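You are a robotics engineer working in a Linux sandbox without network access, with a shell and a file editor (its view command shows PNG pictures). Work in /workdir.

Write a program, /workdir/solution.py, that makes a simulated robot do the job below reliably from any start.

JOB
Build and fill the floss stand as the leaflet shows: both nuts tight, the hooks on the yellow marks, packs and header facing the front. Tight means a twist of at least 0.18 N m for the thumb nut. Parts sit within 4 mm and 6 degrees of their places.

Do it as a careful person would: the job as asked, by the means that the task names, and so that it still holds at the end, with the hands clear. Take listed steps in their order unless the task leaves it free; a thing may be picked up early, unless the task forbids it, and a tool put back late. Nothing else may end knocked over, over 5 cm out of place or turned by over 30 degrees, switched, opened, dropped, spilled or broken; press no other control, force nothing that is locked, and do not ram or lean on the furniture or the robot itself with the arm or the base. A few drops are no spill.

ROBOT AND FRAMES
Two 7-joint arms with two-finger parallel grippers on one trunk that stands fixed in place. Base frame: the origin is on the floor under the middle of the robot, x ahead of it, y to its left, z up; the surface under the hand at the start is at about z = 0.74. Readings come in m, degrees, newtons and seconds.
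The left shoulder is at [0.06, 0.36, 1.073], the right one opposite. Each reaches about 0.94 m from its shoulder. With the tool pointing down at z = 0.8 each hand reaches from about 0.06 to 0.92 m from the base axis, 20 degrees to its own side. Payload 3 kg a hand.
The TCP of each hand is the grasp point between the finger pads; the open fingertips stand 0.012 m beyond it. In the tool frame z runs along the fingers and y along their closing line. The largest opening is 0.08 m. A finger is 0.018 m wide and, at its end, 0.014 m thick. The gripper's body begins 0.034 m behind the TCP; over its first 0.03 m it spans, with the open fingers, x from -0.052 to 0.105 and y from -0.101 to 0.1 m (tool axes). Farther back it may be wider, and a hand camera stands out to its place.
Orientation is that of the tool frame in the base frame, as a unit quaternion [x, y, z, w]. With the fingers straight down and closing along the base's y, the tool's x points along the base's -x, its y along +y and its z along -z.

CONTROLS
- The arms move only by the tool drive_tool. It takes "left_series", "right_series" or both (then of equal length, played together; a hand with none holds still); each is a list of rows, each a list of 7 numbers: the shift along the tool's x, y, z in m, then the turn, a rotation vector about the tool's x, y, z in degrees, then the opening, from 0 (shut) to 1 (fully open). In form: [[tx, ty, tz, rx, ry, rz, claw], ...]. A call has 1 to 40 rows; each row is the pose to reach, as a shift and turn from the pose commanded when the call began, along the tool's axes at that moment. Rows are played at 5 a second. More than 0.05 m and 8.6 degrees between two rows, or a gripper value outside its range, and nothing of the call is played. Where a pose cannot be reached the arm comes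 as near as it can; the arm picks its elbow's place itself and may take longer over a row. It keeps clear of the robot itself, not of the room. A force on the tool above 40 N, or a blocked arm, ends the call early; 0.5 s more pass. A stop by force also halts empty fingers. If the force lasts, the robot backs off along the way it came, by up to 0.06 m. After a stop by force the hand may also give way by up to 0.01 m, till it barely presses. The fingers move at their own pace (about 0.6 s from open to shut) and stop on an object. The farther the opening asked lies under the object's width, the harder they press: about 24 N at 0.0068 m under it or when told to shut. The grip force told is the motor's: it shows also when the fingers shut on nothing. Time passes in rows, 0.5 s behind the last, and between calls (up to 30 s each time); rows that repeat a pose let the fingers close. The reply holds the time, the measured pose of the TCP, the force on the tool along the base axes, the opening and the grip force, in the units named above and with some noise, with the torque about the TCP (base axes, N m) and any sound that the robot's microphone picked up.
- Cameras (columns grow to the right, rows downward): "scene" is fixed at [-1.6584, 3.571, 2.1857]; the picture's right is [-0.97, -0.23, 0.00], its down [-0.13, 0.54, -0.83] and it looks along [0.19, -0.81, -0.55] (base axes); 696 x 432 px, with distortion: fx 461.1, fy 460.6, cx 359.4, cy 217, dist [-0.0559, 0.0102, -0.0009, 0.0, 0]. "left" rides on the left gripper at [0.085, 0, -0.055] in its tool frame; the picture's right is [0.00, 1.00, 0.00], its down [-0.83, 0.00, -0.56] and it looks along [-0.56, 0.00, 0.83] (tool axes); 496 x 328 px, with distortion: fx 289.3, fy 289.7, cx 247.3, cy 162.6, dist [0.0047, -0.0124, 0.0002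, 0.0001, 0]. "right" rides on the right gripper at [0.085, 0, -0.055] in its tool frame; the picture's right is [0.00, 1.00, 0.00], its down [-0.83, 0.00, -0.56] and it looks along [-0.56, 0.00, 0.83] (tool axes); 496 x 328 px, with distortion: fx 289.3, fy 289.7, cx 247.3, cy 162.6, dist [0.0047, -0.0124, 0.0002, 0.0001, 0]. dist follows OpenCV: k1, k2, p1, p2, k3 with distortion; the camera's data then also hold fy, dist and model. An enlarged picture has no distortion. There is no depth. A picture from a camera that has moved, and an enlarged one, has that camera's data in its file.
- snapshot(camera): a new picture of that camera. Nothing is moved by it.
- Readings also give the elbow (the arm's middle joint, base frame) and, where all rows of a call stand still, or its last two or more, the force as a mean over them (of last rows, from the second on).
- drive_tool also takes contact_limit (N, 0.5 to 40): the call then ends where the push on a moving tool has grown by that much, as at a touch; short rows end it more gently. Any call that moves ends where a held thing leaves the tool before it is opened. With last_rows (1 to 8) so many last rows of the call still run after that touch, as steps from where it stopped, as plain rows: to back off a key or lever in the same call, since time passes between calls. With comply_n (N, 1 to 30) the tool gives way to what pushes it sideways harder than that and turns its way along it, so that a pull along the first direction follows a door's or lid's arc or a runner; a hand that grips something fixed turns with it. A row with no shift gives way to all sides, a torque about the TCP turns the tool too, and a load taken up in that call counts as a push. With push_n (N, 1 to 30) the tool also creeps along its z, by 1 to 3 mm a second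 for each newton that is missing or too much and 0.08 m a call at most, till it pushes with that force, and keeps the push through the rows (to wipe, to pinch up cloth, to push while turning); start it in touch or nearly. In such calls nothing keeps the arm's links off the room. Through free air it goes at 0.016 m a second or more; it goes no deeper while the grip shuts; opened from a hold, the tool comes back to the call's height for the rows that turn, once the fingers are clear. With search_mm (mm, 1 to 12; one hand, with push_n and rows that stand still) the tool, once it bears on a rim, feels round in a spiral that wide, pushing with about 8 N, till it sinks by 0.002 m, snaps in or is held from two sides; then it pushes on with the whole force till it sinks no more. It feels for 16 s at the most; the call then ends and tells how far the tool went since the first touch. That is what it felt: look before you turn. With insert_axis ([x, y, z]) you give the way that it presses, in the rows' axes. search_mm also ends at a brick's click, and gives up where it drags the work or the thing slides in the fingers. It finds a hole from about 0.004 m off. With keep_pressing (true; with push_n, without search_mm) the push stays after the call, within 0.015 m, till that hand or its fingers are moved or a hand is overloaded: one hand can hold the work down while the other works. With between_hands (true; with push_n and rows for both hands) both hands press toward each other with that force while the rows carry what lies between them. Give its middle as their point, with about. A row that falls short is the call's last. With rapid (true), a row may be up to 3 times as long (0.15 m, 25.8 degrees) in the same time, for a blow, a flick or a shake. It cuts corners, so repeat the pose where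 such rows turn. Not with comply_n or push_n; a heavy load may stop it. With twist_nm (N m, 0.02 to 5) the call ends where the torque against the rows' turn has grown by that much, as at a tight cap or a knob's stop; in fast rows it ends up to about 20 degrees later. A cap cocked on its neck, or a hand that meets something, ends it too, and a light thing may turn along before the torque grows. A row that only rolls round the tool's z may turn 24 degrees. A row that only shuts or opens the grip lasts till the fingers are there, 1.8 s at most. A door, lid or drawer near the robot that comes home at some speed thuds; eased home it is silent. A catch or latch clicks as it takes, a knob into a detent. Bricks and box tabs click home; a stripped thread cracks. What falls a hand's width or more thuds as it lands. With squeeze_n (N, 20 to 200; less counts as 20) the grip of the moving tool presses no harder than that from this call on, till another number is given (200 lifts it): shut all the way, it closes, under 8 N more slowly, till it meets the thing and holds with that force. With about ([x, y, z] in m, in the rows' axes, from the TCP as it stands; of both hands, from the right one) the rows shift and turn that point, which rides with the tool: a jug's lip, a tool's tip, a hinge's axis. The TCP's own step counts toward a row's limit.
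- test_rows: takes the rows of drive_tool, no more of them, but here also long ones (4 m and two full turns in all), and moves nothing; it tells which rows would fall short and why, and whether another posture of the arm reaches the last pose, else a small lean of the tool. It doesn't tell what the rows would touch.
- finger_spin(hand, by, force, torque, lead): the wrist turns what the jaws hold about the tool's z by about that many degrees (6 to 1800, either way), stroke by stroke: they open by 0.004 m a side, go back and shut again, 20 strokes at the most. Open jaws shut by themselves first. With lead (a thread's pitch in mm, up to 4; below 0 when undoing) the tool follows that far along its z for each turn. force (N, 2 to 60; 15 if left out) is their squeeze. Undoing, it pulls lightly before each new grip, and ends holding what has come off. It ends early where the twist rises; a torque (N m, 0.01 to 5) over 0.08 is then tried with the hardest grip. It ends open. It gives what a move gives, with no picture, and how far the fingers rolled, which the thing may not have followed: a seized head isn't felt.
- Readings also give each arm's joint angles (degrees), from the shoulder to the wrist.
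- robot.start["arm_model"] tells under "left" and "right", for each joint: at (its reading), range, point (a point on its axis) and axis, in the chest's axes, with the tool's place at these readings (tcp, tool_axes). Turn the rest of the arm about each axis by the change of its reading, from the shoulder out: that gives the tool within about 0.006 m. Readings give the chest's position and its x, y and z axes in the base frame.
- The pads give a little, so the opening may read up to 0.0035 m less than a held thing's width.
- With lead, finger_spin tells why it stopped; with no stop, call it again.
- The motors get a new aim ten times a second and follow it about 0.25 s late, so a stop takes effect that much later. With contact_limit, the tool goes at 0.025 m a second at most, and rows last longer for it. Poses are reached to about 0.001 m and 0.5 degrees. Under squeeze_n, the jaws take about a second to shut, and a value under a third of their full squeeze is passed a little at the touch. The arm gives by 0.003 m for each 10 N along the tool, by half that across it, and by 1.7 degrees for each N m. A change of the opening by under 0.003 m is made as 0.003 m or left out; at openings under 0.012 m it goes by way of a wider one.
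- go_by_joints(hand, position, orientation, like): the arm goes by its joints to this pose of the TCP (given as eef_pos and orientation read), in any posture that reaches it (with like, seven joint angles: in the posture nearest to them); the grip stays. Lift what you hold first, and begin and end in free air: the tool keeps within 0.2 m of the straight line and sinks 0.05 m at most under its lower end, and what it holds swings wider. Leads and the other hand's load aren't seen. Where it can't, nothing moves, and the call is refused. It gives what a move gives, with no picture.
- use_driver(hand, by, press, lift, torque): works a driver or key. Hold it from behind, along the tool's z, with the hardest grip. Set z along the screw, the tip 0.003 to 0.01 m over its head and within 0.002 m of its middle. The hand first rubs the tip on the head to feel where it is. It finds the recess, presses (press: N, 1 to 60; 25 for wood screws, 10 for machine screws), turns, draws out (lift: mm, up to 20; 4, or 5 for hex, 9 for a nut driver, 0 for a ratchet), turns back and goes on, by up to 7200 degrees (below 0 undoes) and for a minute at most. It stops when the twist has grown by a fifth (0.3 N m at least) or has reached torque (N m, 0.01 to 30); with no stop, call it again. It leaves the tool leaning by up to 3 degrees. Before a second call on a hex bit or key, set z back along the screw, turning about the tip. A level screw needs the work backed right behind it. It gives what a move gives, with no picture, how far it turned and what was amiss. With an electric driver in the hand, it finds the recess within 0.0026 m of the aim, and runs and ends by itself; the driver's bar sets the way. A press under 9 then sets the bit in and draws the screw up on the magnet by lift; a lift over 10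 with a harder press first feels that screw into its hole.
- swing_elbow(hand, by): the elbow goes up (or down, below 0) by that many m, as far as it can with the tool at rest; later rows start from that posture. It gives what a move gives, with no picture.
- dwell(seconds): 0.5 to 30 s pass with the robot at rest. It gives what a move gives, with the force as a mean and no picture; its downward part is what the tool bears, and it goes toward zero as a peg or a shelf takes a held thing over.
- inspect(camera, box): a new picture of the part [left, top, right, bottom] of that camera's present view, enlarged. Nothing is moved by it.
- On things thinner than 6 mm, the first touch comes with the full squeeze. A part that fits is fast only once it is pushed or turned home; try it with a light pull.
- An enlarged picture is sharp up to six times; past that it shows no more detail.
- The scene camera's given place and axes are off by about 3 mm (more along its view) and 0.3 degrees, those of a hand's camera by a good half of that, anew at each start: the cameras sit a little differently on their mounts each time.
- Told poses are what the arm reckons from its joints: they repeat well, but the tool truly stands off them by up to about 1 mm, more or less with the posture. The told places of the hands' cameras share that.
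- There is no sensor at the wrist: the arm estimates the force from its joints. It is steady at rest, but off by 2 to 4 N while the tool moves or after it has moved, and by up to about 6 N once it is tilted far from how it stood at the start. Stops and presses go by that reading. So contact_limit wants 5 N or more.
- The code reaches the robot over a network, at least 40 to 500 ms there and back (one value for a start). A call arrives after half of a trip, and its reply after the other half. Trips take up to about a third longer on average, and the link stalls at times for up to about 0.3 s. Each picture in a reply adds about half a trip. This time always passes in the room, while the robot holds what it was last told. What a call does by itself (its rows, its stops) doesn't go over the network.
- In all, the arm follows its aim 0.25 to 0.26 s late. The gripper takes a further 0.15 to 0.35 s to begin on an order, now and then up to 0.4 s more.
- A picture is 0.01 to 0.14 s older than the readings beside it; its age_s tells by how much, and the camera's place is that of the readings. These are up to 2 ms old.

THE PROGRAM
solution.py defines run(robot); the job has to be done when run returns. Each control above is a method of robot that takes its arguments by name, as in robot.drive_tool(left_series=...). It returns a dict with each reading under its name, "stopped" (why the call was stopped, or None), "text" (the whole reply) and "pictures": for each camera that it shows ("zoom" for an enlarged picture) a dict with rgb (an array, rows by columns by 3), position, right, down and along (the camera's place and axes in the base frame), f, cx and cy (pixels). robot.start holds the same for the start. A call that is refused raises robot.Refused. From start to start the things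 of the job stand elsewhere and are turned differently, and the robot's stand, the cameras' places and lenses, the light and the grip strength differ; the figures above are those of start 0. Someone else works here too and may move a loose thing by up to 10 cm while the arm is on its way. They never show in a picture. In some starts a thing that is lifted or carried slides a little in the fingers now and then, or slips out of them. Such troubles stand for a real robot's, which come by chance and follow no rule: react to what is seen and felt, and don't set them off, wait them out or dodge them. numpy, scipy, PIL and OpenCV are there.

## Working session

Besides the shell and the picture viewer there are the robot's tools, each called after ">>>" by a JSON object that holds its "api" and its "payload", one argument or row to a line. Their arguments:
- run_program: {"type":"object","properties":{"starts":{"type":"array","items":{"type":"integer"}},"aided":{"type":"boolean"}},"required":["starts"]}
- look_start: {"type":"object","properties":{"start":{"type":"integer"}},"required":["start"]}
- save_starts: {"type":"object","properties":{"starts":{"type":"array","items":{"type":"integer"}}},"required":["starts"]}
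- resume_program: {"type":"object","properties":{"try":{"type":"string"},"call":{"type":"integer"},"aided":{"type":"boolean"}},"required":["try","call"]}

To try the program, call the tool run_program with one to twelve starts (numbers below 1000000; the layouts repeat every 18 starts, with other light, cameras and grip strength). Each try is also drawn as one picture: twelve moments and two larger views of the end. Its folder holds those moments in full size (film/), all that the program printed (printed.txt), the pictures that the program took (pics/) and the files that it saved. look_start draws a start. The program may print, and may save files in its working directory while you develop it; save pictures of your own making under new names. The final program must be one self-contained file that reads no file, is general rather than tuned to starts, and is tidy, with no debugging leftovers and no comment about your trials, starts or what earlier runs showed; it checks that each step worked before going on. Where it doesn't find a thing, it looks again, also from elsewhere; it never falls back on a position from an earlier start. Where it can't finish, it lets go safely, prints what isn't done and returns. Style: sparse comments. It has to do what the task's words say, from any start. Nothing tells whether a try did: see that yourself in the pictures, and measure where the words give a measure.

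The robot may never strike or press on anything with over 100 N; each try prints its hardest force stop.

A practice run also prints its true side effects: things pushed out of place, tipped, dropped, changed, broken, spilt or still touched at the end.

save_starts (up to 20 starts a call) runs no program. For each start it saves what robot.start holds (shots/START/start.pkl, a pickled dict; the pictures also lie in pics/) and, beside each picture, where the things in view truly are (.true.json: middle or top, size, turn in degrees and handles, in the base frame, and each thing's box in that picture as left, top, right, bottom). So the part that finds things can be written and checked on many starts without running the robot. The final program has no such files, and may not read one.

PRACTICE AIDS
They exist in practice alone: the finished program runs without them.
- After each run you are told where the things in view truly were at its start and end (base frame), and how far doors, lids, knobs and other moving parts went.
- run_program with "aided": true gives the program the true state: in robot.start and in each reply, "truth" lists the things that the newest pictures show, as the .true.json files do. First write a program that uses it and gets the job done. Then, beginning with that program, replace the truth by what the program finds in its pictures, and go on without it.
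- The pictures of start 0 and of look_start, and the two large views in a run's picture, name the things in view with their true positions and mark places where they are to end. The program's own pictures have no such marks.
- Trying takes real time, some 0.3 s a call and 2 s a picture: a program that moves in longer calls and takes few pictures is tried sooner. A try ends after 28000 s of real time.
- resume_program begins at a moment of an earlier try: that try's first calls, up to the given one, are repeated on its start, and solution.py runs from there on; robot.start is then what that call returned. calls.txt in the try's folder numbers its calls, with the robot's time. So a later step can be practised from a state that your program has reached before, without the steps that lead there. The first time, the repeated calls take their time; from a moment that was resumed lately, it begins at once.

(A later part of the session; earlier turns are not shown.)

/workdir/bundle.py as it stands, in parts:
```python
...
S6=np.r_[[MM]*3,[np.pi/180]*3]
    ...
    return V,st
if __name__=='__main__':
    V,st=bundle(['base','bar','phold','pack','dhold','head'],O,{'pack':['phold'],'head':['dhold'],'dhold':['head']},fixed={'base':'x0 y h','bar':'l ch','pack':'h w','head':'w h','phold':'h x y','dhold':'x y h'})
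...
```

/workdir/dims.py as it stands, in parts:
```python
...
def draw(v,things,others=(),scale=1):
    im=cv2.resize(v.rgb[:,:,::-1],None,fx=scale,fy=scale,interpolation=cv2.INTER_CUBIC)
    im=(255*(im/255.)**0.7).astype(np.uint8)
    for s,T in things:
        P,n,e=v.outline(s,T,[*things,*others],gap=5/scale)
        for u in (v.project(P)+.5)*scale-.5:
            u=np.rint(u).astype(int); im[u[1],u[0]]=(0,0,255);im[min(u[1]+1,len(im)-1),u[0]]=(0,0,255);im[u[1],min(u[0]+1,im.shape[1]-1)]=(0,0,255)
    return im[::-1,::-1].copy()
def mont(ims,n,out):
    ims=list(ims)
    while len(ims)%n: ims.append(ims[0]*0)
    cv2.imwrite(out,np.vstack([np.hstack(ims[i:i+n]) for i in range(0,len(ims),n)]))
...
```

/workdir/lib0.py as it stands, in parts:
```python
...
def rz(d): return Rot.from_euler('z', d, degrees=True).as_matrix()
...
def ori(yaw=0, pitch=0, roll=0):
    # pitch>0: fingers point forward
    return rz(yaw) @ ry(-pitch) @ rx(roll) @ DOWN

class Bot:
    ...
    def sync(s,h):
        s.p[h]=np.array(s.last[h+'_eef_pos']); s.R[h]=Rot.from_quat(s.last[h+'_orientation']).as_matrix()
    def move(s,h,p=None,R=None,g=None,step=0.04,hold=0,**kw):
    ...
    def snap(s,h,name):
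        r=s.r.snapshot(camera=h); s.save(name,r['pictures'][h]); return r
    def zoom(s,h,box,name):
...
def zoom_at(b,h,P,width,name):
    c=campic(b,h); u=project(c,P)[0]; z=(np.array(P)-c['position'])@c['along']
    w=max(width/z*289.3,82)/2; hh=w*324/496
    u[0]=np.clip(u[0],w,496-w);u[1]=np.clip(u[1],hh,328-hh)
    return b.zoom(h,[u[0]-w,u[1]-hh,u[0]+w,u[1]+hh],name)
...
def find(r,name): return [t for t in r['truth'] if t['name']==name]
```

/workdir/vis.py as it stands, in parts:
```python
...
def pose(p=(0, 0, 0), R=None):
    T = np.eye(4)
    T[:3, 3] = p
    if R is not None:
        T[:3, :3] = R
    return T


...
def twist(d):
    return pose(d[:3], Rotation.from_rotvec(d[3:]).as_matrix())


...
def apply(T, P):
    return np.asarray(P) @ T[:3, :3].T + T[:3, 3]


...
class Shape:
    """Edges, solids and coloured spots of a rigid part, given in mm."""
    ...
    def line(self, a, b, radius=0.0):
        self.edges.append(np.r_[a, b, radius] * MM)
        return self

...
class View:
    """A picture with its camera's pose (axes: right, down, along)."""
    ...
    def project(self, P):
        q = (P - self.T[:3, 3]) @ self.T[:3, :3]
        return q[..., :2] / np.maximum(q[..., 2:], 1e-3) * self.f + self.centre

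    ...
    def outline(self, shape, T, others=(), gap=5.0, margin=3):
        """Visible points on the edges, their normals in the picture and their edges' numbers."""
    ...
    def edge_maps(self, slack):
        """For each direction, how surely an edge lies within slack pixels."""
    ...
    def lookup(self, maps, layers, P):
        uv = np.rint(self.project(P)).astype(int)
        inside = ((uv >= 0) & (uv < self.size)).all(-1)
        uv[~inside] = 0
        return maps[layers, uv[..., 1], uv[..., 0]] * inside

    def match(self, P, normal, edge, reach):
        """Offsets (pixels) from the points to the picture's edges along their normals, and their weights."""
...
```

View /workdir/v/a.png

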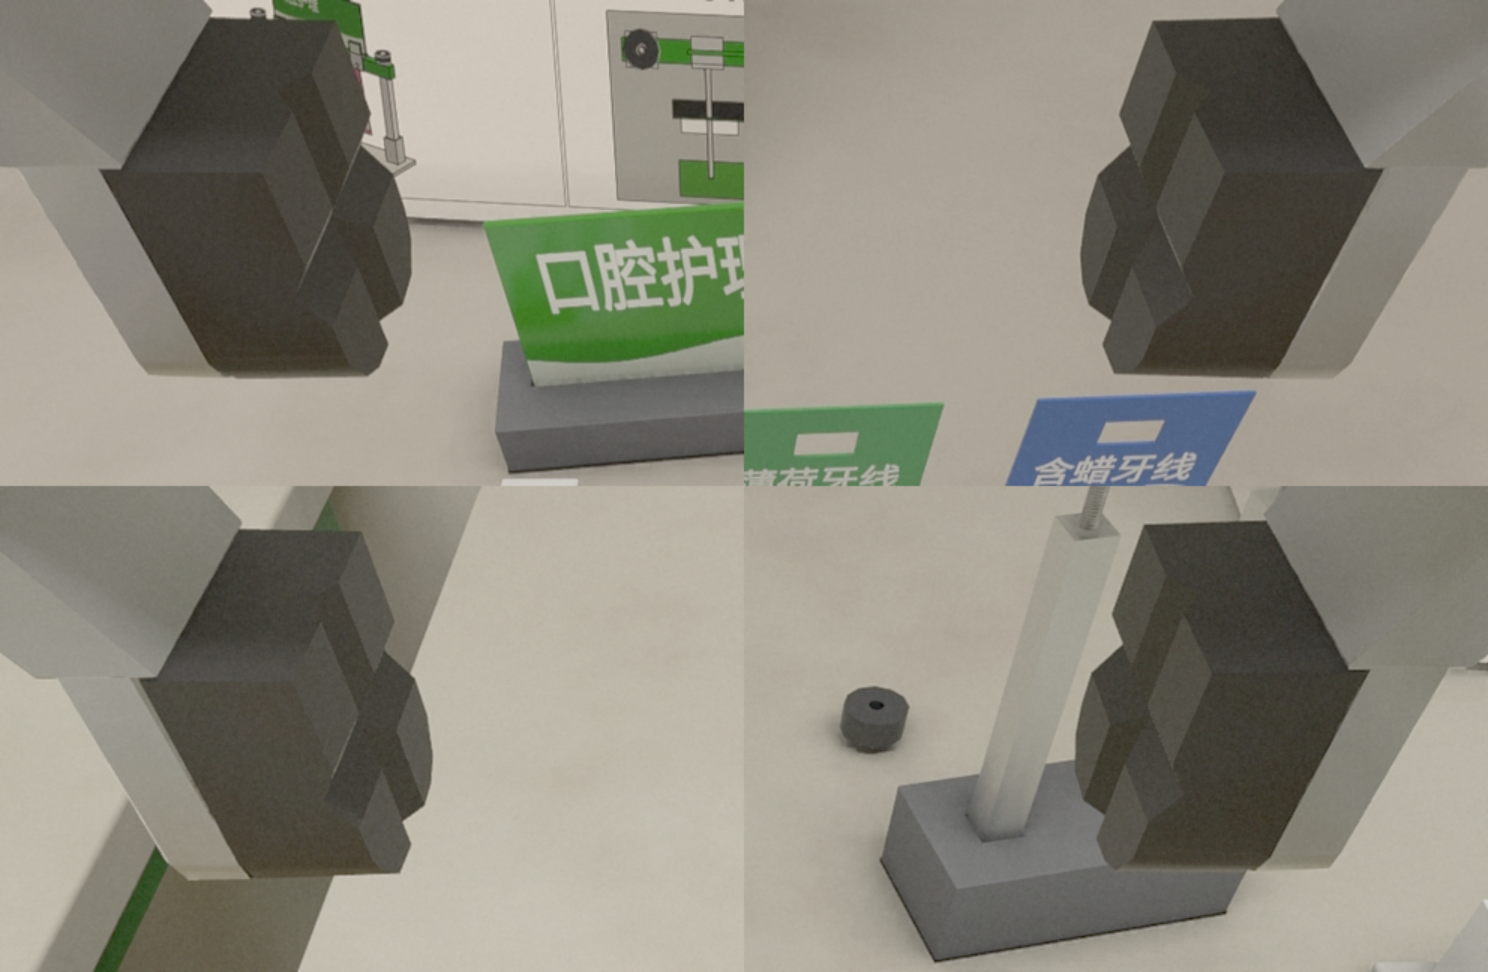

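```bash
cd /workdir; cat > fing.py <<'EOF'
from bundle import *
TOOL_CAM=None
def fingers(p,w=80):
    s=Shape()
    for k in (-1,1):
        y=lambda v:k*(w/2+v)
        s.line((p['x'],y(p['t']),p['z0']+1),(p['x'],y(p['t']),9))
        s.line((-p['xb']+1,y(p['t2']),p['z0']),(p['x']-1,y(p['t2']),p['z0']))
        s.line((-p['xb'],y(1),p['z0']),(-p['xb'],y(7),p['z0']))
        s.line((p['x'],y(1),p['z0']),(p['x'],y(7),p['z0']))
        s.line((p['xt'],y(1),12),(p['xt'],y(8),12))
        s.line((-p['xb'],y(p['i']),p['z0']+.5),(-p['xb'],y(p['i']),0.5))
    return s
if __name__=='__main__':
  p=dict(x=8.7,xb=8.7,t=8.6,t2=8.6,z0=-5.3,xt=6.5,i=0.)
  data=[]
  for s in range(18):
    d=pickle.load(open(f'shots/{s}/start.pkl','rb'))
    for h in ('left','right'):
        pic=dict(d['pictures'][h]);K=np.array([[pic['f'],0,pic['cx']],[0,pic['fy'],pic['cy']],[0,0,1]]);K2=K.copy();K2[1,1]=pic['f']
        pic['rgb']=cv2.undistort(pic['rgb'],K,pic['dist'],None,K2)
        T=pose(d[h+'_eef_pos'],Rotation.from_quat(d[h+'_orientation']).as_matrix())
        data.append((View(pic),T,d[h+'_width']*1000))
  n=len(data);keys=list(p);x=np.zeros(len(keys)+6*n);sig=np.r_[[1,1,1,1,1,1,.01],np.tile([1.2,1.2,1.5,.15,.15,.15],n)]
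  def shp(x,w): return fingers({k:p[k]+x[i] for i,k in enumerate(keys)},w)
  # coarse
  for j,(v,T,w) in enumerate(data):
    P,nr,e=v.outline(shp(x,w),T,gap=2);b=np.rint(np.arctan2(nr[:,1],nr[:,0])/np.pi*BINS).astype(int)%BINS
    g=np.arange(-4.5,4.6,.3);G=np.array(np.meshgrid(g,g,g)).reshape(3,-1).T
    sc=v.lookup(v.edge_maps(0),b,P[None]-(G*MM@v.T[:3,:3].T)[:,None]).mean(1);x[len(keys)+6*j:][:3]=G[sc.argmax()]
  for reach in (3,2,2,2):
    A=np.diag(1/sig**2);B=x/sig**2;rs=[]
    for j,(v,T,w) in enumerate(data):
        o=len(keys)+6*j;v.T=v.told@twist(x[o:o+6]*S6);s=shp(x,w);P,nr,e=v.outline(s,T,gap=2);d,wt=v.match(P,nr,e,reach)
        E=np.array(s.edges);a,b=apply(T,E[e,:3]),apply(T,E[e,3:6]);t=((P-a)*(b-a)).sum(1)/((b-a)**2).sum(1)
        def f(x):
            v.T=v.told@twist(x[o:o+6]*S6);E=np.array(shp(x,w).edges);a,b=apply(T,E[e,:3]),apply(T,E[e,3:6]);return (v.project(a+t[:,None]*(b-a))*nr).sum(1)
        f0=f(x);J=np.zeros((len(P),len(x)))
        for i in [*range(len(keys)),*range(o,o+6)]: J[:,i]=(f(x+np.eye(len(x))[i]*.01)-f0)/.01
        wt=wt/(1+(d/.5)**2)/.5**2;A+=J.T@(J*wt[:,None]);B-=J.T@(wt*d);rs+=list(np.abs(d))
    x-=np.linalg.solve(A,B);print(np.median(rs),{k:round(p[k]+x[i],2) for i,k in enumerate(keys)})
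  X=x[len(keys):].reshape(-1,6);print(X[:8],X.mean(0),X.std(0),X[::2].mean(0),X[1::2].mean(0))
  ims=[]
  for nm,j in (('r1',3),('r0',3),('l1',2),('l0',2)):
    v=View(pickle.load(open(f'runs/006_start1/fing_{nm}.pkl','rb')));rel=inv(data[j][0].told)@data[j][1];v.T=v.told@twist(X[j]*S6)
    ims.append(draw(v,[(shp(x,80),v.told@rel)]))
  mont(ims,4,'v/a.png')
EOF
python fing.py
```

```text
1.009378219023347 {'x': np.float64(9.01), 'xb': np.float64(8.52), 't': np.float64(9.25), 't2': np.float64(8.39), 'z0': np.float64(-4.9), 'xt': np.float64(6.77), 'i': np.float64(-0.0)}
0.15318839251995087 {'x': np.float64(8.97), 'xb': np.float64(8.55), 't': np.float64(9.3), 't2': np.float64(8.37), 'z0': np.float64(-4.84), 'xt': np.float64(6.69), 'i': np.float64(-0.0)}
0.11133996769785881 {'x': np.float64(8.95), 'xb': np.float64(8.55), 't': np.float64(9.32), 't2': np.float64(8.37), 'z0': np.float64(-4.84), 'xt': np.float64(6.64), 'i': np.float64(-0.0)}
0.10750779509544373 {'x': np.float64(8.95), 'xb': np.float64(8.55), 't': np.float64(9.32), 't2': np.float64(8.37), 'z0': np.float64(-4.83), 'xt': np.float64(6.65), 'i': np.float64(-0.0)}
[[-1.83 -0.57 -2.61  0.08 -0.1  -0.06]
 [ 1.22 -1.35  0.24 -0.01  0.11  0.14]
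 [ 0.74 -0.33 -0.43  0.07  0.15  0.25]
 [ 0.85 -1.05  3.16  0.11  0.06  0.07]
 [-0.95 -0.18  1.83  0.01  0.05  0.11]
 [-2.31 -0.69  0.15 -0.    0.08  0.28]
 [ 0.32  0.39  0.06  0.04  0.04 -0.15]
 [ 1.74 -0.3  -0.67 -0.07  0.1  -0.06]] [-0.03  0.02  0.01 -0.    0.03  0.03] [1.13 0.94 2.17 0.08 0.07 0.13] [-0.34 -0.12  0.32  0.02  0.03  0.02] [ 0.28  0.17 -0.3  -0.02  0.02  0.03]
```

View /workdir/v/a.png

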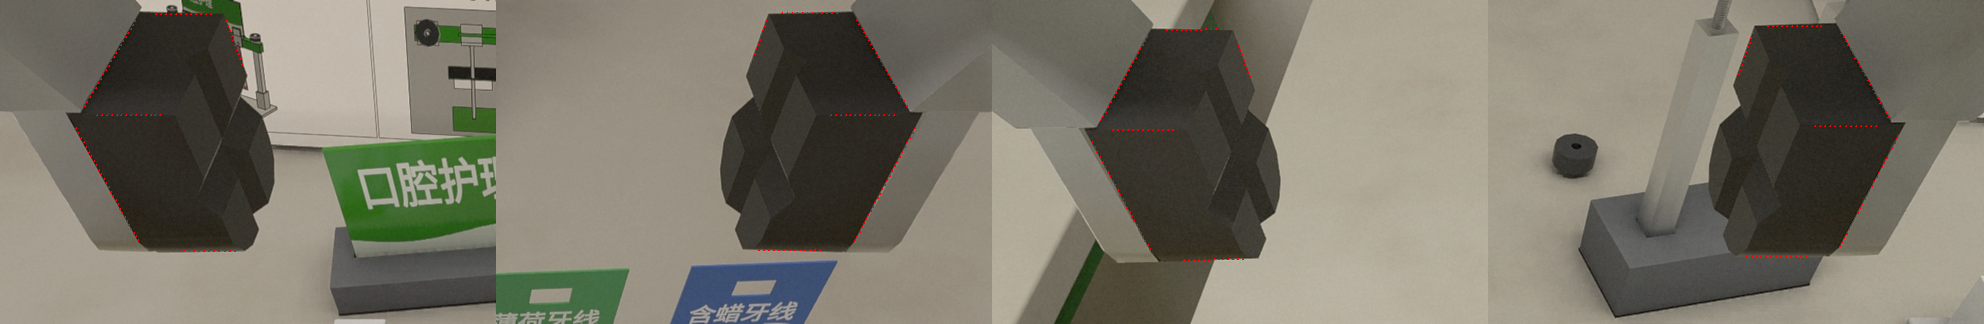

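```bash
cd /workdir; python - <<'EOF'
from bundle import *
np.set_printoptions(precision=4)
p=pickle.load(open('runs/005_start1/g_back_z.pkl','rb'))
R=Rotation.from_quat([0.626, 0.628, -0.325, 0.328]).as_matrix()
print(R.T@(p['position']-[0.6006, 0.1665, 1.0725]),R.T@p['along'],R.T@p['right'])
p=pickle.load(open('runs/005_start1/own0z.pkl','rb'))
from lib0 import ori
R=ori(90,0)
print(R.T@(p['position']-[0.6003, -0.1196, 0.9801]),R.T@p['along'],R.T@p['right'])
d=pickle.load(open('shots/1/start.pkl','rb'));h='right'
p=d['pictures'][h];R=Rotation.from_quat(d[h+'_orientation']).as_matrix()
print(R.T@(p['position']-d[h+'_eef_pos']),R.T@p['along'],R.T@p['right'])
EOF
```

```text
[ 0.0857  0.0002 -0.0533] [-0.5633  0.0007  0.8262] [ 0.0005  1.     -0.0005]
[ 0.0862 -0.0005 -0.0545] [-0.5594  0.0006  0.8289] [ 0.0006  1.     -0.0003]
[ 0.0847 -0.0014 -0.0545] [-0.5634 -0.0021  0.8263] [-0.0011  1.      0.0019]
```

```bash
cd /workdir
cat > body.py <<'EOF'
def run(robot):
    b=Bot(robot)
    out={}
    def z(h,box,name):
        r=robot.inspect(camera=h,box=box); out[name]={k:v for k,v in r.items() if k!='text'}
    b.move('left',[0.555,0.28,1.135],ori(0,0),hold=1)
    b.move('right',[0.555,-0.28,1.135],ori(0,0),hold=1)
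    for h in ('left','right'):
        z(h,[0,0,496,328],h+'_over')
        z(h,[70,225,190,328],h+'_f0');z(h,[310,225,430,328],h+'_f1')
    b.move('left',[0.5,0.4,1.135],ori(0,0))
    b.move('right',[0.52,-0.03,1.12],ori(0,-5),hold=1)
    z('right',[0,0,496,328],'mid')
    b.move('right',[0.72,-0.05,1.12],ori(10,22),hold=1)
    z('right',[0,0,496,328],'leaf')
    L=find(out['leaf'],'leaflet')
    if L:
        c=np.array(L[0]['centre']); Rl=rz(L[0]['yaw']+90)
        r=zoom_at(b,'right',c+Rl@[0,0.05,-0.04],0.28,'leafz')
    out['start']=robot.start['truth']
    pickle.dump(out,open('data.pkl','wb'))
EOF
cat lib0.py body.py > solution.py
```

```text
(no output)
```

>>> {"api": "run_program", "payload": {
  "starts": [20],
  "aided": true
}}

```text
start 20: the program ran to its end; ended at 14 s after 13 calls; force stops 0; side effects: none; picture: runs/007_start20/film.png
truly, at the start (base frame, m): stand post middle [0.855, 0.286, 0.831], turned -63.0 degrees; stand post middle [0.885, 0.227, 0.831], turned -63.0 degrees; cross bar middle [0.609, -0.001, 0.759], turned -81.0 degrees; display hook middle [0.693, 0.372, 0.78], turned -117.0 degrees; display hook middle [0.665, 0.317, 0.78], turned -117.0 degrees; display hook middle [0.637, 0.261, 0.78], turned -117.0 degrees; mint floss pack middle [0.612, -0.302, 0.8], turned -88.0 degrees; waxed floss pack middle [0.615, -0.382, 0.8], turned -88.0 degrees; berry floss pack middle [0.61, -0.222, 0.8], turned -88.0 degrees; header card middle [0.831, -0.325, 0.784], turned -92.0 degrees; thumb nut middle [0.914, 0.386, 0.748], turned -116.0 degrees; thumb nut middle [0.849, 0.404, 0.748], turned -90.0 degrees; pack holder middle [0.62, -0.302, 0.75], turned -88.0 degrees; hook holder middle [0.689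, 0.305, 0.76], turned -117.0 degrees; header holder middle [0.831, -0.325, 0.75], turned -92.0 degrees; stand base middle [0.725, 0.0, 0.764], turned -90.0 degrees
truly, at the end (base frame, m): stand post middle [0.855, 0.286, 0.831], turned -63.0 degrees; stand post middle [0.885, 0.227, 0.831], turned -63.0 degrees; cross bar middle [0.609, -0.001, 0.759], turned -81.0 degrees; display hook middle [0.693, 0.372, 0.78], turned -117.0 degrees; display hook middle [0.665, 0.317, 0.78], turned -117.0 degrees; display hook middle [0.637, 0.261, 0.78], turned -117.0 degrees; mint floss pack middle [0.612, -0.302, 0.8], turned -88.0 degrees; waxed floss pack middle [0.615, -0.382, 0.8], turned -88.0 degrees; berry floss pack middle [0.61, -0.222, 0.8], turned -88.0 degrees; header card middle [0.831, -0.325, 0.784], turned -92.0 degrees; thumb nut middle [0.914, 0.386, 0.748], turned -116.0 degrees; thumb nut middle [0.849, 0.404, 0.748], turned -90.0 degrees; stand base middle [0.725, 0.0, 0.764], turned -90.0 degrees; hook holder middle [0.689, 0.305, 0.76], turned -117.0 degrees
left move [0.555 0.28  1.135] err [-0.1  0.6  0.2] F [-0.5, -0.3, -0.3] w 0.0799 j [8.8, -10.3, 0.3, 120.7, 0.1, 69.5, 9.2]
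right move [ 0.555 -0.28   1.135] err [-0.3  0.   0. ] F [-1.9, -0.1, 0.8] w 0.0799 j [6.1, -10.4, 2.9, 120.8, 0.5, 69.5, 8.8]
left move [0.5   0.4   1.135] err [-0.2  0.3 -0.4] F [0.3, -2.5, 0.6] w 0.0799 j [3.1, -21.0, -7.5, 131.2, -2.7, 69.6, -2.8]
right move [ 0.52 -0.03  1.12] err [-0.1  0.5 -0.2] F [0.6, 1.1, -0.6] w 0.0799 j [18.1, 3.8, 17.2, 105.9, 1.7, 74.2, 34.8]
right move [ 0.72 -0.05  1.12] err [ 0.4 -0.5 -0.5] F [-1.2, 0.4, -2.2] w 0.0799 j [15.6, 20.3, 12.4, 91.0, -14.1, 48.8, 23.9]
```

```bash
cd /workdir; (echo "def print(*a,**k): pass"; cat lib0.py body.py) > solution.py
```

```text
(no output)
```

>>> {"api": "run_program", "payload": {
  "starts": [18,19,21,22,23,24,25,26,27,28,29,30],
  "aided": true
}}

```text
start 18: the program ran to its end; ended at 11 s after 13 calls; force stops 0; side effects: none; picture: runs/008_start18/film.png
truly, at the start (base frame, m): stand post middle [0.855, 0.17, 0.831], turned -97.0 degrees; stand post middle [0.846, 0.105, 0.831], turned -97.0 degrees; cross bar middle [0.562, -0.005, 0.759], turned -89.0 degrees; display hook middle [0.642, 0.352, 0.78], turned -114.0 degrees; display hook middle [0.616, 0.296, 0.78], turned -114.0 degrees; display hook middle [0.59, 0.239, 0.78], turned -114.0 degrees; mint floss pack middle [0.65, -0.321, 0.8], turned -121.0 degrees; waxed floss pack middle [0.609, -0.39, 0.8], turned -121.0 degrees; berry floss pack middle [0.691, -0.252, 0.8], turned -121.0 degrees; header card middle [0.84, -0.264, 0.784], turned -90.0 degrees; thumb nut middle [0.752, 0.23, 0.748], turned -121.0 degrees; thumb nut middle [0.832, 0.354, 0.748], turned -110.0 degrees; pack holder middle [0.657, -0.325, 0.75], turned -121.0 degrees; hook holder middle [0.64, 0.285, 0.76],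 turned -114.0 degrees; header holder middle [0.84, -0.264, 0.75], turned -90.0 degrees; stand base middle [0.725, 0.0, 0.764], turned -90.0 degrees
truly, at the end (base frame, m): stand post middle [0.855, 0.17, 0.831], turned -97.0 degrees; stand post middle [0.846, 0.105, 0.831], turned -97.0 degrees; cross bar middle [0.562, -0.005, 0.759], turned -89.0 degrees; display hook middle [0.642, 0.352, 0.78], turned -114.0 degrees; display hook middle [0.616, 0.296, 0.78], turned -114.0 degrees; display hook middle [0.59, 0.239, 0.78], turned -114.0 degrees; mint floss pack middle [0.65, -0.321, 0.8], turned -121.0 degrees; waxed floss pack middle [0.609, -0.39, 0.8], turned -121.0 degrees; berry floss pack middle [0.691, -0.252, 0.8], turned -121.0 degrees; header card middle [0.84, -0.264, 0.784], turned -90.0 degrees; thumb nut middle [0.752, 0.23, 0.748], turned -121.0 degrees; thumb nut middle [0.832, 0.354, 0.748], turned -110.0 degrees; stand base middle [0.725, 0.0, 0.764], turned -90.0 degrees; hook holder middle [0.64, 0.285, 0.76], turned -114.0 degrees; post block middle [0.85, 0.137, 0.758], turned -97.0 degrees; header holder middle [0.84, -0.264, 0.75], turned -90.0 degrees

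start 19: the program ran to its end; ended at 12 s after 13 calls; force stops 0; side effects: none; picture: runs/008_start19/film.png
truly, at the start (base frame, m): stand post middle [0.833, 0.29, 0.831], turned -78.0 degrees; stand post middle [0.847, 0.225, 0.831], turned -78.0 degrees; cross bar middle [0.582, -0.051, 0.759], turned -88.0 degrees; display hook middle [0.648, 0.394, 0.78], turned -88.0 degrees; display hook middle [0.65, 0.332, 0.78], turned -88.0 degrees; display hook middle [0.653, 0.27, 0.78], turned -88.0 degrees; mint floss pack middle [0.724, -0.321, 0.8], turned -87.0 degrees; waxed floss pack middle [0.729, -0.401, 0.8], turned -87.0 degrees; berry floss pack middle [0.72, -0.241, 0.8], turned -87.0 degrees; header card middle [0.867, -0.192, 0.784], turned -83.0 degrees; thumb nut middle [0.938, 0.316, 0.748], turned -64.0 degrees; thumb nut middle [0.823, 0.41, 0.748], turned -91.0 degrees; pack holder middle [0.732, -0.321, 0.75], turned -87.0 degrees; hook holder middle [0.677, 0.333, 0.76], turned -88.0 degrees; header holder middle [0.867, -0.192, 0.75], turned -83.0 degrees; stand base middle [0.725, 0.0, 0.764], turned -90.0 degrees
truly, at the end (base frame, m): stand post middle [0.833, 0.29, 0.831], turned -78.0 degrees; stand post middle [0.847, 0.225, 0.831], turned -78.0 degrees; cross bar middle [0.582, -0.051, 0.759], turned -88.0 degrees; display hook middle [0.648, 0.394, 0.78], turned -88.0 degrees; display hook middle [0.65, 0.332, 0.78], turned -88.0 degrees; display hook middle [0.653, 0.27, 0.78], turned -88.0 degrees; header card middle [0.867, -0.192, 0.784], turned -83.0 degrees; thumb nut middle [0.938, 0.316, 0.748], turned -64.0 degrees; thumb nut middle [0.823, 0.41, 0.748], turned -91.0 degrees; stand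 base middle [0.725, 0.0, 0.764], turned -90.0 degrees; header holder middle [0.867, -0.192, 0.75], turned -83.0 degrees; hook holder middle [0.677, 0.333, 0.76], turned -88.0 degrees

start 21: the program ran to its end; ended at 12 s after 13 calls; force stops 0; side effects: none; picture: runs/008_start21/film.png
truly, at the start (base frame, m): stand post middle [0.817, 0.288, 0.831], turned -88.0 degrees; stand post middle [0.82, 0.222, 0.831], turned -88.0 degrees; cross bar middle [0.623, 0.021, 0.759], turned -86.0 degrees; display hook middle [0.677, 0.345, 0.78], turned -96.0 degrees; display hook middle [0.67, 0.283, 0.78], turned -96.0 degrees; display hook middle [0.663, 0.222, 0.78], turned -96.0 degrees; mint floss pack middle [0.648, -0.319, 0.8], turned -93.0 degrees; waxed floss pack middle [0.644, -0.399, 0.8], turned -93.0 degrees; berry floss pack middle [0.651, -0.239, 0.8], turned -93.0 degrees; header card middle [0.793, -0.331, 0.784], turned -99.0 degrees; thumb nut middle [0.918, 0.376, 0.748], turned -82.0 degrees; thumb nut middle [0.845, 0.403, 0.748], turned -53.0 degrees; hook holder middle [0.696, 0.28, 0.76], turned -96.0 degrees; pack holder middle [0.656, -0.32, 0.75], turned -93.0 degrees; post block middle [0.819, 0.255, 0.758], turned -88.0 degrees; stand base middle [0.725, 0.0, 0.764], turned -90.0 degrees
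truly, at the end (base frame, m): stand post middle [0.817, 0.288, 0.831], turned -88.0 degrees; stand post middle [0.82, 0.222, 0.831], turned -88.0 degrees; cross bar middle [0.623, 0.021, 0.759], turned -86.0 degrees; display hook middle [0.677, 0.345, 0.78], turned -96.0 degrees; display hook middle [0.67, 0.283, 0.78], turned -96.0 degrees; display hook middle [0.663, 0.222, 0.78], turned -96.0 degrees; mint floss pack middle [0.648, -0.319, 0.8], turned -93.0 degrees; waxed floss pack middle [0.644, -0.399, 0.8], turned -93.0 degrees; berry floss pack middle [0.651, -0.239, 0.8], turned -93.0 degrees; header card middle [0.793, -0.331, 0.784], turned -99.0 degrees; thumb nut middle [0.918, 0.376, 0.748], turned -82.0 degrees; thumb nut middle [0.845, 0.403, 0.748], turned -53.0 degrees; stand base middle [0.725, 0.0, 0.764], turned -90.0 degrees; hook holder middle [0.696, 0.28, 0.76], turned -96.0 degrees

start 22: the program ran to its end; ended at 13 s after 14 calls; force stops 0; side effects: none; picture: runs/008_start22/film.png
truly, at the start (base frame, m): stand post middle [0.835, 0.269, 0.831], turned -112.0 degrees; stand post middle [0.811, 0.208, 0.831], turned -112.0 degrees; cross bar middle [0.59, -0.084, 0.759], turned -86.0 degrees; display hook middle [0.668, 0.359, 0.78], turned -85.0 degrees; display hook middle [0.673, 0.297, 0.78], turned -85.0 degrees; display hook middle [0.678, 0.235, 0.78], turned -85.0 degrees; mint floss pack middle [0.722, -0.303, 0.8], turned -92.0 degrees; waxed floss pack middle [0.719, -0.383, 0.8], turned -92.0 degrees; berry floss pack middle [0.724, -0.223, 0.8], turned -92.0 degrees; header card middle [0.87, -0.277, 0.784], turned -108.0 degrees; thumb nut middle [0.759, 0.431, 0.748], turned -120.0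 degrees; thumb nut middle [0.822, 0.35, 0.748], turned -105.0 degrees; hook holder middle [0.699, 0.299, 0.76], turned -85.0 degrees; post block middle [0.823, 0.238, 0.758], turned -112.0 degrees; pack holder middle [0.73, -0.303, 0.75], turned -92.0 degrees; stand base middle [0.725, 0.0, 0.764], turned -90.0 degrees
truly, at the end (base frame, m): stand post middle [0.835, 0.269, 0.831], turned -112.0 degrees; stand post middle [0.811, 0.208, 0.831], turned -112.0 degrees; cross bar middle [0.59, -0.084, 0.759], turned -86.0 degrees; display hook middle [0.668, 0.359, 0.78], turned -85.0 degrees; display hook middle [0.673, 0.297, 0.78], turned -85.0 degrees; display hook middle [0.678, 0.235, 0.78], turned -85.0 degrees; mint floss pack middle [0.722, -0.303, 0.8], turned -92.0 degrees; waxed floss pack middle [0.719, -0.383, 0.8], turned -92.0 degrees; berry floss pack middle [0.724, -0.223, 0.8], turned -92.0 degrees; header card middle [0.87, -0.277, 0.784], turned -108.0 degrees; thumb nut middle [0.759, 0.431, 0.748], turned -120.0 degrees; thumb nut middle [0.822, 0.35, 0.748], turned -105.0 degrees; stand base middle [0.725, 0.0, 0.764], turned -90.0 degrees; leaflet middle [1.032, 0.063, 0.873], turned -89.0 degrees; hook holder middle [0.699, 0.299, 0.76], turned -85.0 degrees; pack holder middle [0.73, -0.303, 0.75], turned -92.0 degrees

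start 23: the program ran to its end; ended at 12 s after 13 calls; force stops 0; side effects: none; picture: runs/008_start23/film.png
truly, at the start (base frame, m): stand post middle [0.837, 0.286, 0.831], turned -101.0 degrees; stand post middle [0.824, 0.222, 0.831], turned -101.0 degrees; cross bar middle [0.612, 0.065, 0.759], turned -95.0 degrees; display hook middle [0.689, 0.332, 0.78], turned -82.0 degrees; display hook middle [0.698, 0.27, 0.78], turned -82.0 degrees; display hook middle [0.706, 0.209, 0.78], turned -82.0 degrees; mint floss pack middle [0.719, -0.348, 0.8], turned -102.0 degrees; waxed floss pack middle [0.703, -0.426, 0.8], turned -102.0 degrees; berry floss pack middle [0.736, -0.269, 0.8], turned -102.0 degrees; header card middle [0.901, -0.251, 0.784], turned -95.0 degrees; thumb nut middle [0.739, 0.417, 0.748], turned -91.0 degrees; thumb nut middle [0.843, 0.381, 0.748], turned -119.0 degrees; hook holder middle [0.724, 0.274, 0.76], turned -82.0 degrees; post block middle [0.83, 0.254, 0.758], turned -101.0 degrees; pack holder middle [0.727, -0.349, 0.75], turned -102.0 degrees; stand base middle [0.725, 0.0, 0.764], turned -90.0 degrees
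truly, at the end (base frame, m): stand post middle [0.837, 0.286, 0.831], turned -101.0 degrees; stand post middle [0.824, 0.222, 0.831], turned -101.0 degrees; cross bar middle [0.612, 0.065, 0.759], turned -95.0 degrees; display hook middle [0.689, 0.332, 0.78], turned -82.0 degrees; display hook middle [0.698, 0.27, 0.78], turned -82.0 degrees; display hook middle [0.706, 0.209, 0.78], turned -82.0 degrees; mint floss pack middle [0.719, -0.348, 0.8], turned -102.0 degrees; waxed floss pack middle [0.703, -0.426, 0.8], turned -102.0 degrees; berry floss pack middle [0.736, -0.269, 0.8], turned -102.0 degrees; header card middle [0.901, -0.251, 0.784], turned -95.0 degrees; thumb nut middle [0.739, 0.417, 0.748], turned -91.0 degrees; thumb nut middle [0.843, 0.381, 0.748], turned -119.0 degrees; stand base middle [0.725, 0.0, 0.764], turned -90.0 degrees

start 24: the program ran to its end; ended at 13 s after 13 calls; force stops 0; side effects: none; picture: runs/008_start24/film.png
truly, at the start (base frame, m): stand post middle [0.919, 0.235, 0.831], turned -113.0 degrees; stand post middle [0.893, 0.174, 0.831], turned -113.0 degrees; cross bar middle [0.588, -0.016, 0.759], turned -78.0 degrees; display hook middle [0.599, 0.351, 0.78], turned -75.0 degrees; display hook middle [0.615, 0.291, 0.78], turned -75.0 degrees; display hook middle [0.631, 0.231, 0.78], turned -75.0 degrees; mint floss pack middle [0.622, -0.332, 0.8], turned -110.0 degrees; waxed floss pack middle [0.594, -0.407, 0.8], turned -110.0 degrees; berry floss pack middle [0.65, -0.257, 0.8], turned -110.0 degrees; header card middle [0.797, -0.32, 0.784], turned -81.0 degrees; thumb nut middle [0.762, 0.43, 0.748], turned -114.0 degrees; thumb nut middle [0.748, 0.325, 0.748],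 turned -62.0 degrees; pack holder middle [0.63, -0.335, 0.75], turned -110.0 degrees; hook holder middle [0.641, 0.298, 0.76], turned -75.0 degrees; header holder middle [0.797, -0.32, 0.75], turned -81.0 degrees; stand base middle [0.725, 0.0, 0.764], turned -90.0 degrees
truly, at the end (base frame, m): stand post middle [0.919, 0.235, 0.831], turned -113.0 degrees; stand post middle [0.893, 0.174, 0.831], turned -113.0 degrees; cross bar middle [0.588, -0.016, 0.759], turned -78.0 degrees; display hook middle [0.599, 0.351, 0.78], turned -75.0 degrees; display hook middle [0.615, 0.291, 0.78], turned -75.0 degrees; display hook middle [0.631, 0.231, 0.78], turned -75.0 degrees; mint floss pack middle [0.622, -0.332, 0.8], turned -110.0 degrees; waxed floss pack middle [0.594, -0.407, 0.8], turned -110.0 degrees; berry floss pack middle [0.65, -0.257, 0.8], turned -110.0 degrees; header card middle [0.797, -0.32, 0.784], turned -81.0 degrees; thumb nut middle [0.762, 0.43, 0.748], turned -114.0 degrees; thumb nut middle [0.748, 0.325, 0.748], turned -62.0 degrees; stand base middle [0.725, 0.0, 0.764], turned -90.0 degrees; hook holder middle [0.641, 0.298, 0.76], turned -75.0 degrees

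start 25: the program ran to its end; ended at 13 s after 13 calls; force stops 0; side effects: none; picture: runs/008_start25/film.png
truly, at the start (base frame, m): stand post middle [0.812, 0.291, 0.831], turned -54.0 degrees; stand post middle [0.851, 0.237, 0.831], turned -54.0 degrees; cross bar middle [0.61, -0.05, 0.759], turned -91.0 degrees; display hook middle [0.592, 0.35, 0.78], turned -92.0 degrees; display hook middle [0.589, 0.288, 0.78], turned -92.0 degrees; display hook middle [0.587, 0.226, 0.78], turned -92.0 degrees; mint floss pack middle [0.63, -0.338, 0.8], turned -80.0 degrees; waxed floss pack middle [0.644, -0.417, 0.8], turned -80.0 degrees; berry floss pack middle [0.617, -0.259, 0.8], turned -80.0 degrees; header card middle [0.777, -0.302, 0.784], turned -86.0 degrees; thumb nut middle [0.848, 0.422, 0.748], turned -87.0 degrees; thumb nut middle [0.731, 0.4, 0.748], turned -96.0 degrees; hook holder middle [0.616, 0.287, 0.76], turned -92.0 degrees; pack holder middle [0.638, -0.337, 0.75], turned -80.0 degrees; post block middle [0.832, 0.264, 0.758], turned -54.0 degrees; header holder middle [0.777, -0.302, 0.75], turned -86.0 degrees
truly, at the end (base frame, m): stand post middle [0.812, 0.291, 0.831], turned -54.0 degrees; stand post middle [0.851, 0.237, 0.831], turned -54.0 degrees; cross bar middle [0.61, -0.05, 0.759], turned -91.0 degrees; display hook middle [0.592, 0.35, 0.78], turned -92.0 degrees; display hook middle [0.589, 0.288, 0.78], turned -92.0 degrees; display hook middle [0.587, 0.226, 0.78], turned -92.0 degrees; mint floss pack middle [0.63, -0.338, 0.8], turned -80.0 degrees; waxed floss pack middle [0.644, -0.417, 0.8], turned -80.0 degrees; berry floss pack middle [0.617, -0.259, 0.8], turned -80.0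 degrees; header card middle [0.777, -0.302, 0.784], turned -86.0 degrees; thumb nut middle [0.848, 0.422, 0.748], turned -87.0 degrees; thumb nut middle [0.731, 0.4, 0.748], turned -96.0 degrees; stand base middle [0.725, 0.0, 0.764], turned -90.0 degrees; hook holder middle [0.616, 0.287, 0.76], turned -92.0 degrees

start 26: the program ran to its end; ended at 16 s after 13 calls; force stops 0; side effects: none; picture: runs/008_start26/film.png
truly, at the start (base frame, m): stand post middle [0.857, 0.237, 0.831], turned -70.0 degrees; stand post middle [0.88, 0.175, 0.831], turned -70.0 degrees; cross bar middle [0.592, -0.014, 0.759], turned -93.0 degrees; display hook middle [0.64, 0.332, 0.78], turned -93.0 degrees; display hook middle [0.636, 0.27, 0.78], turned -93.0 degrees; display hook middle [0.633, 0.208, 0.78], turned -93.0 degrees; mint floss pack middle [0.632, -0.305, 0.8], turned -112.0 degrees; waxed floss pack middle [0.603, -0.379, 0.8], turned -112.0 degrees; berry floss pack middle [0.662, -0.23, 0.8], turned -112.0 degrees; header card middle [0.83, -0.273, 0.784], turned -85.0 degrees; thumb nut middle [0.775, 0.423, 0.748], turned -75.0 degrees; thumb nut middle [0.88, 0.331, 0.748], turned -114.0 degrees; hook holder middle [0.663, 0.269, 0.76], turned -93.0 degrees; pack holder middle [0.64, -0.307, 0.75], turned -112.0 degrees; post block middle [0.869, 0.206, 0.758], turned -70.0 degrees; stand base middle [0.725, 0.0, 0.764], turned -90.0 degrees
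truly, at the end (base frame, m): stand post middle [0.857, 0.237, 0.831], turned -70.0 degrees; stand post middle [0.88, 0.175, 0.831], turned -70.0 degrees; cross bar middle [0.592, -0.014, 0.759], turned -93.0 degrees; display hook middle [0.64, 0.332, 0.78], turned -93.0 degrees; display hook middle [0.636, 0.27, 0.78], turned -93.0 degrees; display hook middle [0.633, 0.208, 0.78], turned -93.0 degrees; mint floss pack middle [0.632, -0.305, 0.8], turned -112.0 degrees; waxed floss pack middle [0.603, -0.379, 0.8], turned -112.0 degrees; berry floss pack middle [0.662, -0.23, 0.8], turned -112.0 degrees; header card middle [0.83, -0.273, 0.784], turned -85.0 degrees; thumb nut middle [0.775, 0.423, 0.748], turned -75.0 degrees; thumb nut middle [0.88, 0.331, 0.748], turned -114.0 degrees; stand base middle [0.725, 0.0, 0.764], turned -90.0 degrees; hook holder middle [0.663, 0.269, 0.76], turned -93.0 degrees; header holder middle [0.83, -0.273, 0.75], turned -85.0 degrees

start 27: the program ran to its end; ended at 13 s after 13 calls; force stops 0; side effects: none; picture: runs/008_start27/film.png
truly, at the start (base frame, m): stand post middle [0.833, 0.264, 0.831], turned -88.0 degrees; stand post middle [0.835, 0.198, 0.831], turned -88.0 degrees; cross bar middle [0.583, -0.069, 0.759], turned -90.0 degrees; display hook middle [0.637, 0.378, 0.78], turned -104.0 degrees; display hook middle [0.622, 0.318, 0.78], turned -104.0 degrees; display hook middle [0.607, 0.258, 0.78], turned -104.0 degrees; mint floss pack middle [0.737, -0.343, 0.8], turned -87.0 degrees; waxed floss pack middle [0.74, -0.423, 0.8], turned -87.0 degrees; berry floss pack middle [0.733, -0.263, 0.8], turned -87.0 degrees; header card middle [0.869, -0.309, 0.784], turned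 -88.0 degrees; thumb nut middle [0.864, 0.419, 0.748], turned -126.0 degrees; thumb nut middle [0.739, 0.421, 0.748], turned -126.0 degrees; hook holder middle [0.648, 0.311, 0.76], turned -104.0 degrees; post block middle [0.834, 0.231, 0.758], turned -88.0 degrees; pack holder middle [0.745, -0.343, 0.75], turned -87.0 degrees; stand base middle [0.725, 0.0, 0.764], turned -90.0 degrees
truly, at the end (base frame, m): stand post middle [0.833, 0.264, 0.831], turned -88.0 degrees; stand post middle [0.835, 0.198, 0.831], turned -88.0 degrees; cross bar middle [0.583, -0.069, 0.759], turned -90.0 degrees; display hook middle [0.637, 0.378, 0.78], turned -104.0 degrees; display hook middle [0.622, 0.318, 0.78], turned -104.0 degrees; display hook middle [0.607, 0.258, 0.78], turned -104.0 degrees; mint floss pack middle [0.737, -0.343, 0.8], turned -87.0 degrees; waxed floss pack middle [0.74, -0.423, 0.8], turned -87.0 degrees; berry floss pack middle [0.733, -0.263, 0.8], turned -87.0 degrees; header card middle [0.869, -0.309, 0.784], turned -88.0 degrees; thumb nut middle [0.864, 0.419, 0.748], turned -126.0 degrees; thumb nut middle [0.739, 0.421, 0.748], turned -126.0 degrees; stand base middle [0.725, 0.0, 0.764], turned -90.0 degrees; hook holder middle [0.648, 0.311, 0.76], turned -104.0 degrees

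start 28: the program ran to its end; ended at 16 s after 13 calls; force stops 0; side effects: none; picture: runs/008_start28/film.png
truly, at the start (base frame, m): stand post middle [0.843, 0.209, 0.831], turned -91.0 degrees; stand post middle [0.842, 0.143, 0.831], turned -91.0 degrees; cross bar middle [0.592, -0.016, 0.759], turned -98.0 degrees; display hook middle [0.644, 0.326, 0.78], turned -79.0 degrees; display hook middle [0.656, 0.265, 0.78], turned -79.0 degrees; display hook middle [0.667, 0.204, 0.78], turned -79.0 degrees; mint floss pack middle [0.716, -0.293, 0.8], turned -67.0 degrees; waxed floss pack middle [0.747, -0.367, 0.8], turned -67.0 degrees; berry floss pack middle [0.685, -0.22, 0.8], turned -67.0 degrees; header card middle [0.889, -0.241, 0.784], turned -64.0 degrees; thumb nut middle [0.78, 0.286, 0.748], turned -111.0 degrees; thumb nut middle [0.859, 0.304, 0.748], turned -73.0 degrees; pack holder middle [0.724, -0.29, 0.75], turned -67.0 degrees; hook holder middle [0.682, 0.27, 0.76], turned -79.0 degrees; stand base middle [0.725, 0.0, 0.764], turned -90.0 degrees; header holder middle [0.889, -0.241, 0.75], turned -64.0 degrees
truly, at the end (base frame, m): stand post middle [0.843, 0.209, 0.831], turned -91.0 degrees; stand post middle [0.842, 0.143, 0.831], turned -91.0 degrees; cross bar middle [0.592, -0.016, 0.759], turned -98.0 degrees; display hook middle [0.644, 0.326, 0.78], turned -79.0 degrees; display hook middle [0.656, 0.265, 0.78], turned -79.0 degrees; display hook middle [0.667, 0.204, 0.78], turned -79.0 degrees; header card middle [0.889, -0.241, 0.784], turned -64.0 degrees; thumb nut middle [0.78, 0.286, 0.748], turned -111.0 degrees; thumb nut middle [0.859, 0.304, 0.748], turned -73.0 degrees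; stand base middle [0.725, 0.0, 0.764], turned -90.0 degrees; pack holder middle [0.724, -0.29, 0.75], turned -67.0 degrees; post block middle [0.843, 0.176, 0.758], turned -91.0 degrees; hook holder middle [0.682, 0.27, 0.76], turned -79.0 degrees; header holder middle [0.889, -0.241, 0.75], turned -64.0 degrees

start 29: the program ran to its end; ended at 13 s after 13 calls; force stops 0; side effects: none; picture: runs/008_start29/film.png
truly, at the start (base frame, m): stand post middle [0.846, 0.23, 0.831], turned -84.0 degrees; stand post middle [0.852, 0.164, 0.831], turned -84.0 degrees; cross bar middle [0.618, 0.044, 0.759], turned -85.0 degrees; display hook middle [0.626, 0.359, 0.78], turned -59.0 degrees; display hook middle [0.658, 0.306, 0.78], turned -59.0 degrees; mint floss pack middle [0.606, -0.305, 0.8], turned -82.0 degrees; waxed floss pack middle [0.616, -0.384, 0.8], turned -82.0 degrees; berry floss pack middle [0.595, -0.225, 0.8], turned -82.0 degrees; header card middle [0.857, -0.34, 0.784], turned -123.0 degrees; pack holder middle [0.613, -0.304, 0.75], turned -82.0 degrees; header holder middle [0.857, -0.34, 0.75], turned -123.0 degrees
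truly, at the end (base frame, m): stand post middle [0.846, 0.23, 0.831], turned -84.0 degrees; stand post middle [0.852, 0.164, 0.831], turned -84.0 degrees; cross bar middle [0.618, 0.044, 0.759], turned -85.0 degrees; display hook middle [0.626, 0.359, 0.78], turned -59.0 degrees; display hook middle [0.658, 0.306, 0.78], turned -59.0 degrees; mint floss pack middle [0.606, -0.305, 0.8], turned -82.0 degrees; waxed floss pack middle [0.616, -0.384, 0.8], turned -82.0 degrees; berry floss pack middle [0.595, -0.225, 0.8], turned -82.0 degrees; header card middle [0.857, -0.34, 0.784], turned -123.0 degrees; thumb nut middle [0.872, 0.407, 0.748], turned -114.0 degrees; thumb nut middle [0.915, 0.358, 0.748], turned -86.0 degrees; stand base middle [0.725, 0.0, 0.764], turned -90.0 degrees; hook holder middle [0.681, 0.319, 0.76], turned -59.0 degrees

start 30: the program ran to its end; ended at 12 s after 14 calls; force stops 0; side effects: none; picture: runs/008_start30/film.png
truly, at the start (base frame, m): stand post middle [0.859, 0.258, 0.831], turned -84.0 degrees; stand post middle [0.866, 0.193, 0.831], turned -84.0 degrees; cross bar middle [0.573, -0.025, 0.759], turned -90.0 degrees; display hook middle [0.608, 0.312, 0.78], turned -60.0 degrees; display hook middle [0.639, 0.258, 0.78], turned -60.0 degrees; display hook middle [0.67, 0.205, 0.78], turned -60.0 degrees; mint floss pack middle [0.656, -0.331, 0.8], turned -110.0 degrees; waxed floss pack middle [0.629, -0.406, 0.8], turned -110.0 degrees; berry floss pack middle [0.683, -0.255, 0.8], turned -110.0 degrees; header card middle [0.785, -0.287, 0.784], turned -87.0 degrees; thumb nut middle [0.857, 0.422, 0.748], turned -108.0 degrees; thumb nut middle [0.775, 0.281, 0.748], turned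 -56.0 degrees; hook holder middle [0.662, 0.272, 0.76], turned -60.0 degrees; pack holder middle [0.664, -0.333, 0.75], turned -110.0 degrees; post block middle [0.863, 0.225, 0.758], turned -84.0 degrees; header holder middle [0.785, -0.287, 0.75], turned -87.0 degrees
truly, at the end (base frame, m): stand post middle [0.859, 0.258, 0.831], turned -84.0 degrees; stand post middle [0.866, 0.193, 0.831], turned -84.0 degrees; cross bar middle [0.573, -0.025, 0.759], turned -90.0 degrees; display hook middle [0.608, 0.312, 0.78], turned -60.0 degrees; display hook middle [0.639, 0.258, 0.78], turned -60.0 degrees; display hook middle [0.67, 0.205, 0.78], turned -60.0 degrees; mint floss pack middle [0.656, -0.331, 0.8], turned -110.0 degrees; waxed floss pack middle [0.629, -0.406, 0.8], turned -110.0 degrees; berry floss pack middle [0.683, -0.255, 0.8], turned -110.0 degrees; header card middle [0.785, -0.287, 0.784], turned -87.0 degrees; thumb nut middle [0.857, 0.422, 0.748], turned -108.0 degrees; thumb nut middle [0.775, 0.281, 0.748], turned -56.0 degrees; stand base middle [0.725, 0.0, 0.764], turned -90.0 degrees; leaflet middle [0.966, -0.121, 0.873], turned -80.0 degrees; hook holder middle [0.662, 0.272, 0.76], turned -60.0 degrees; header holder middle [0.785, -0.287, 0.75], turned -87.0 degrees
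```

```bash
cd /workdir
python - <<'EOF'
import pickle,glob,cv2,numpy as np
ims=[]
for f in sorted(glob.glob('runs/00[78]*/data.pkl')):
    d=pickle.load(open(f,'rb'));ims.append(cv2.resize(d['leaf']['pictures']['zoom']['rgb'][::-1,::-1,::-1][:260,30:466],None,fx=1,fy=1))
ims=ims[:12]
cv2.imwrite('v/a.png',np.vstack([np.hstack(ims[i:i+4]) for i in range(0,12,4)]))
EOF
```

```text
(no output)
```

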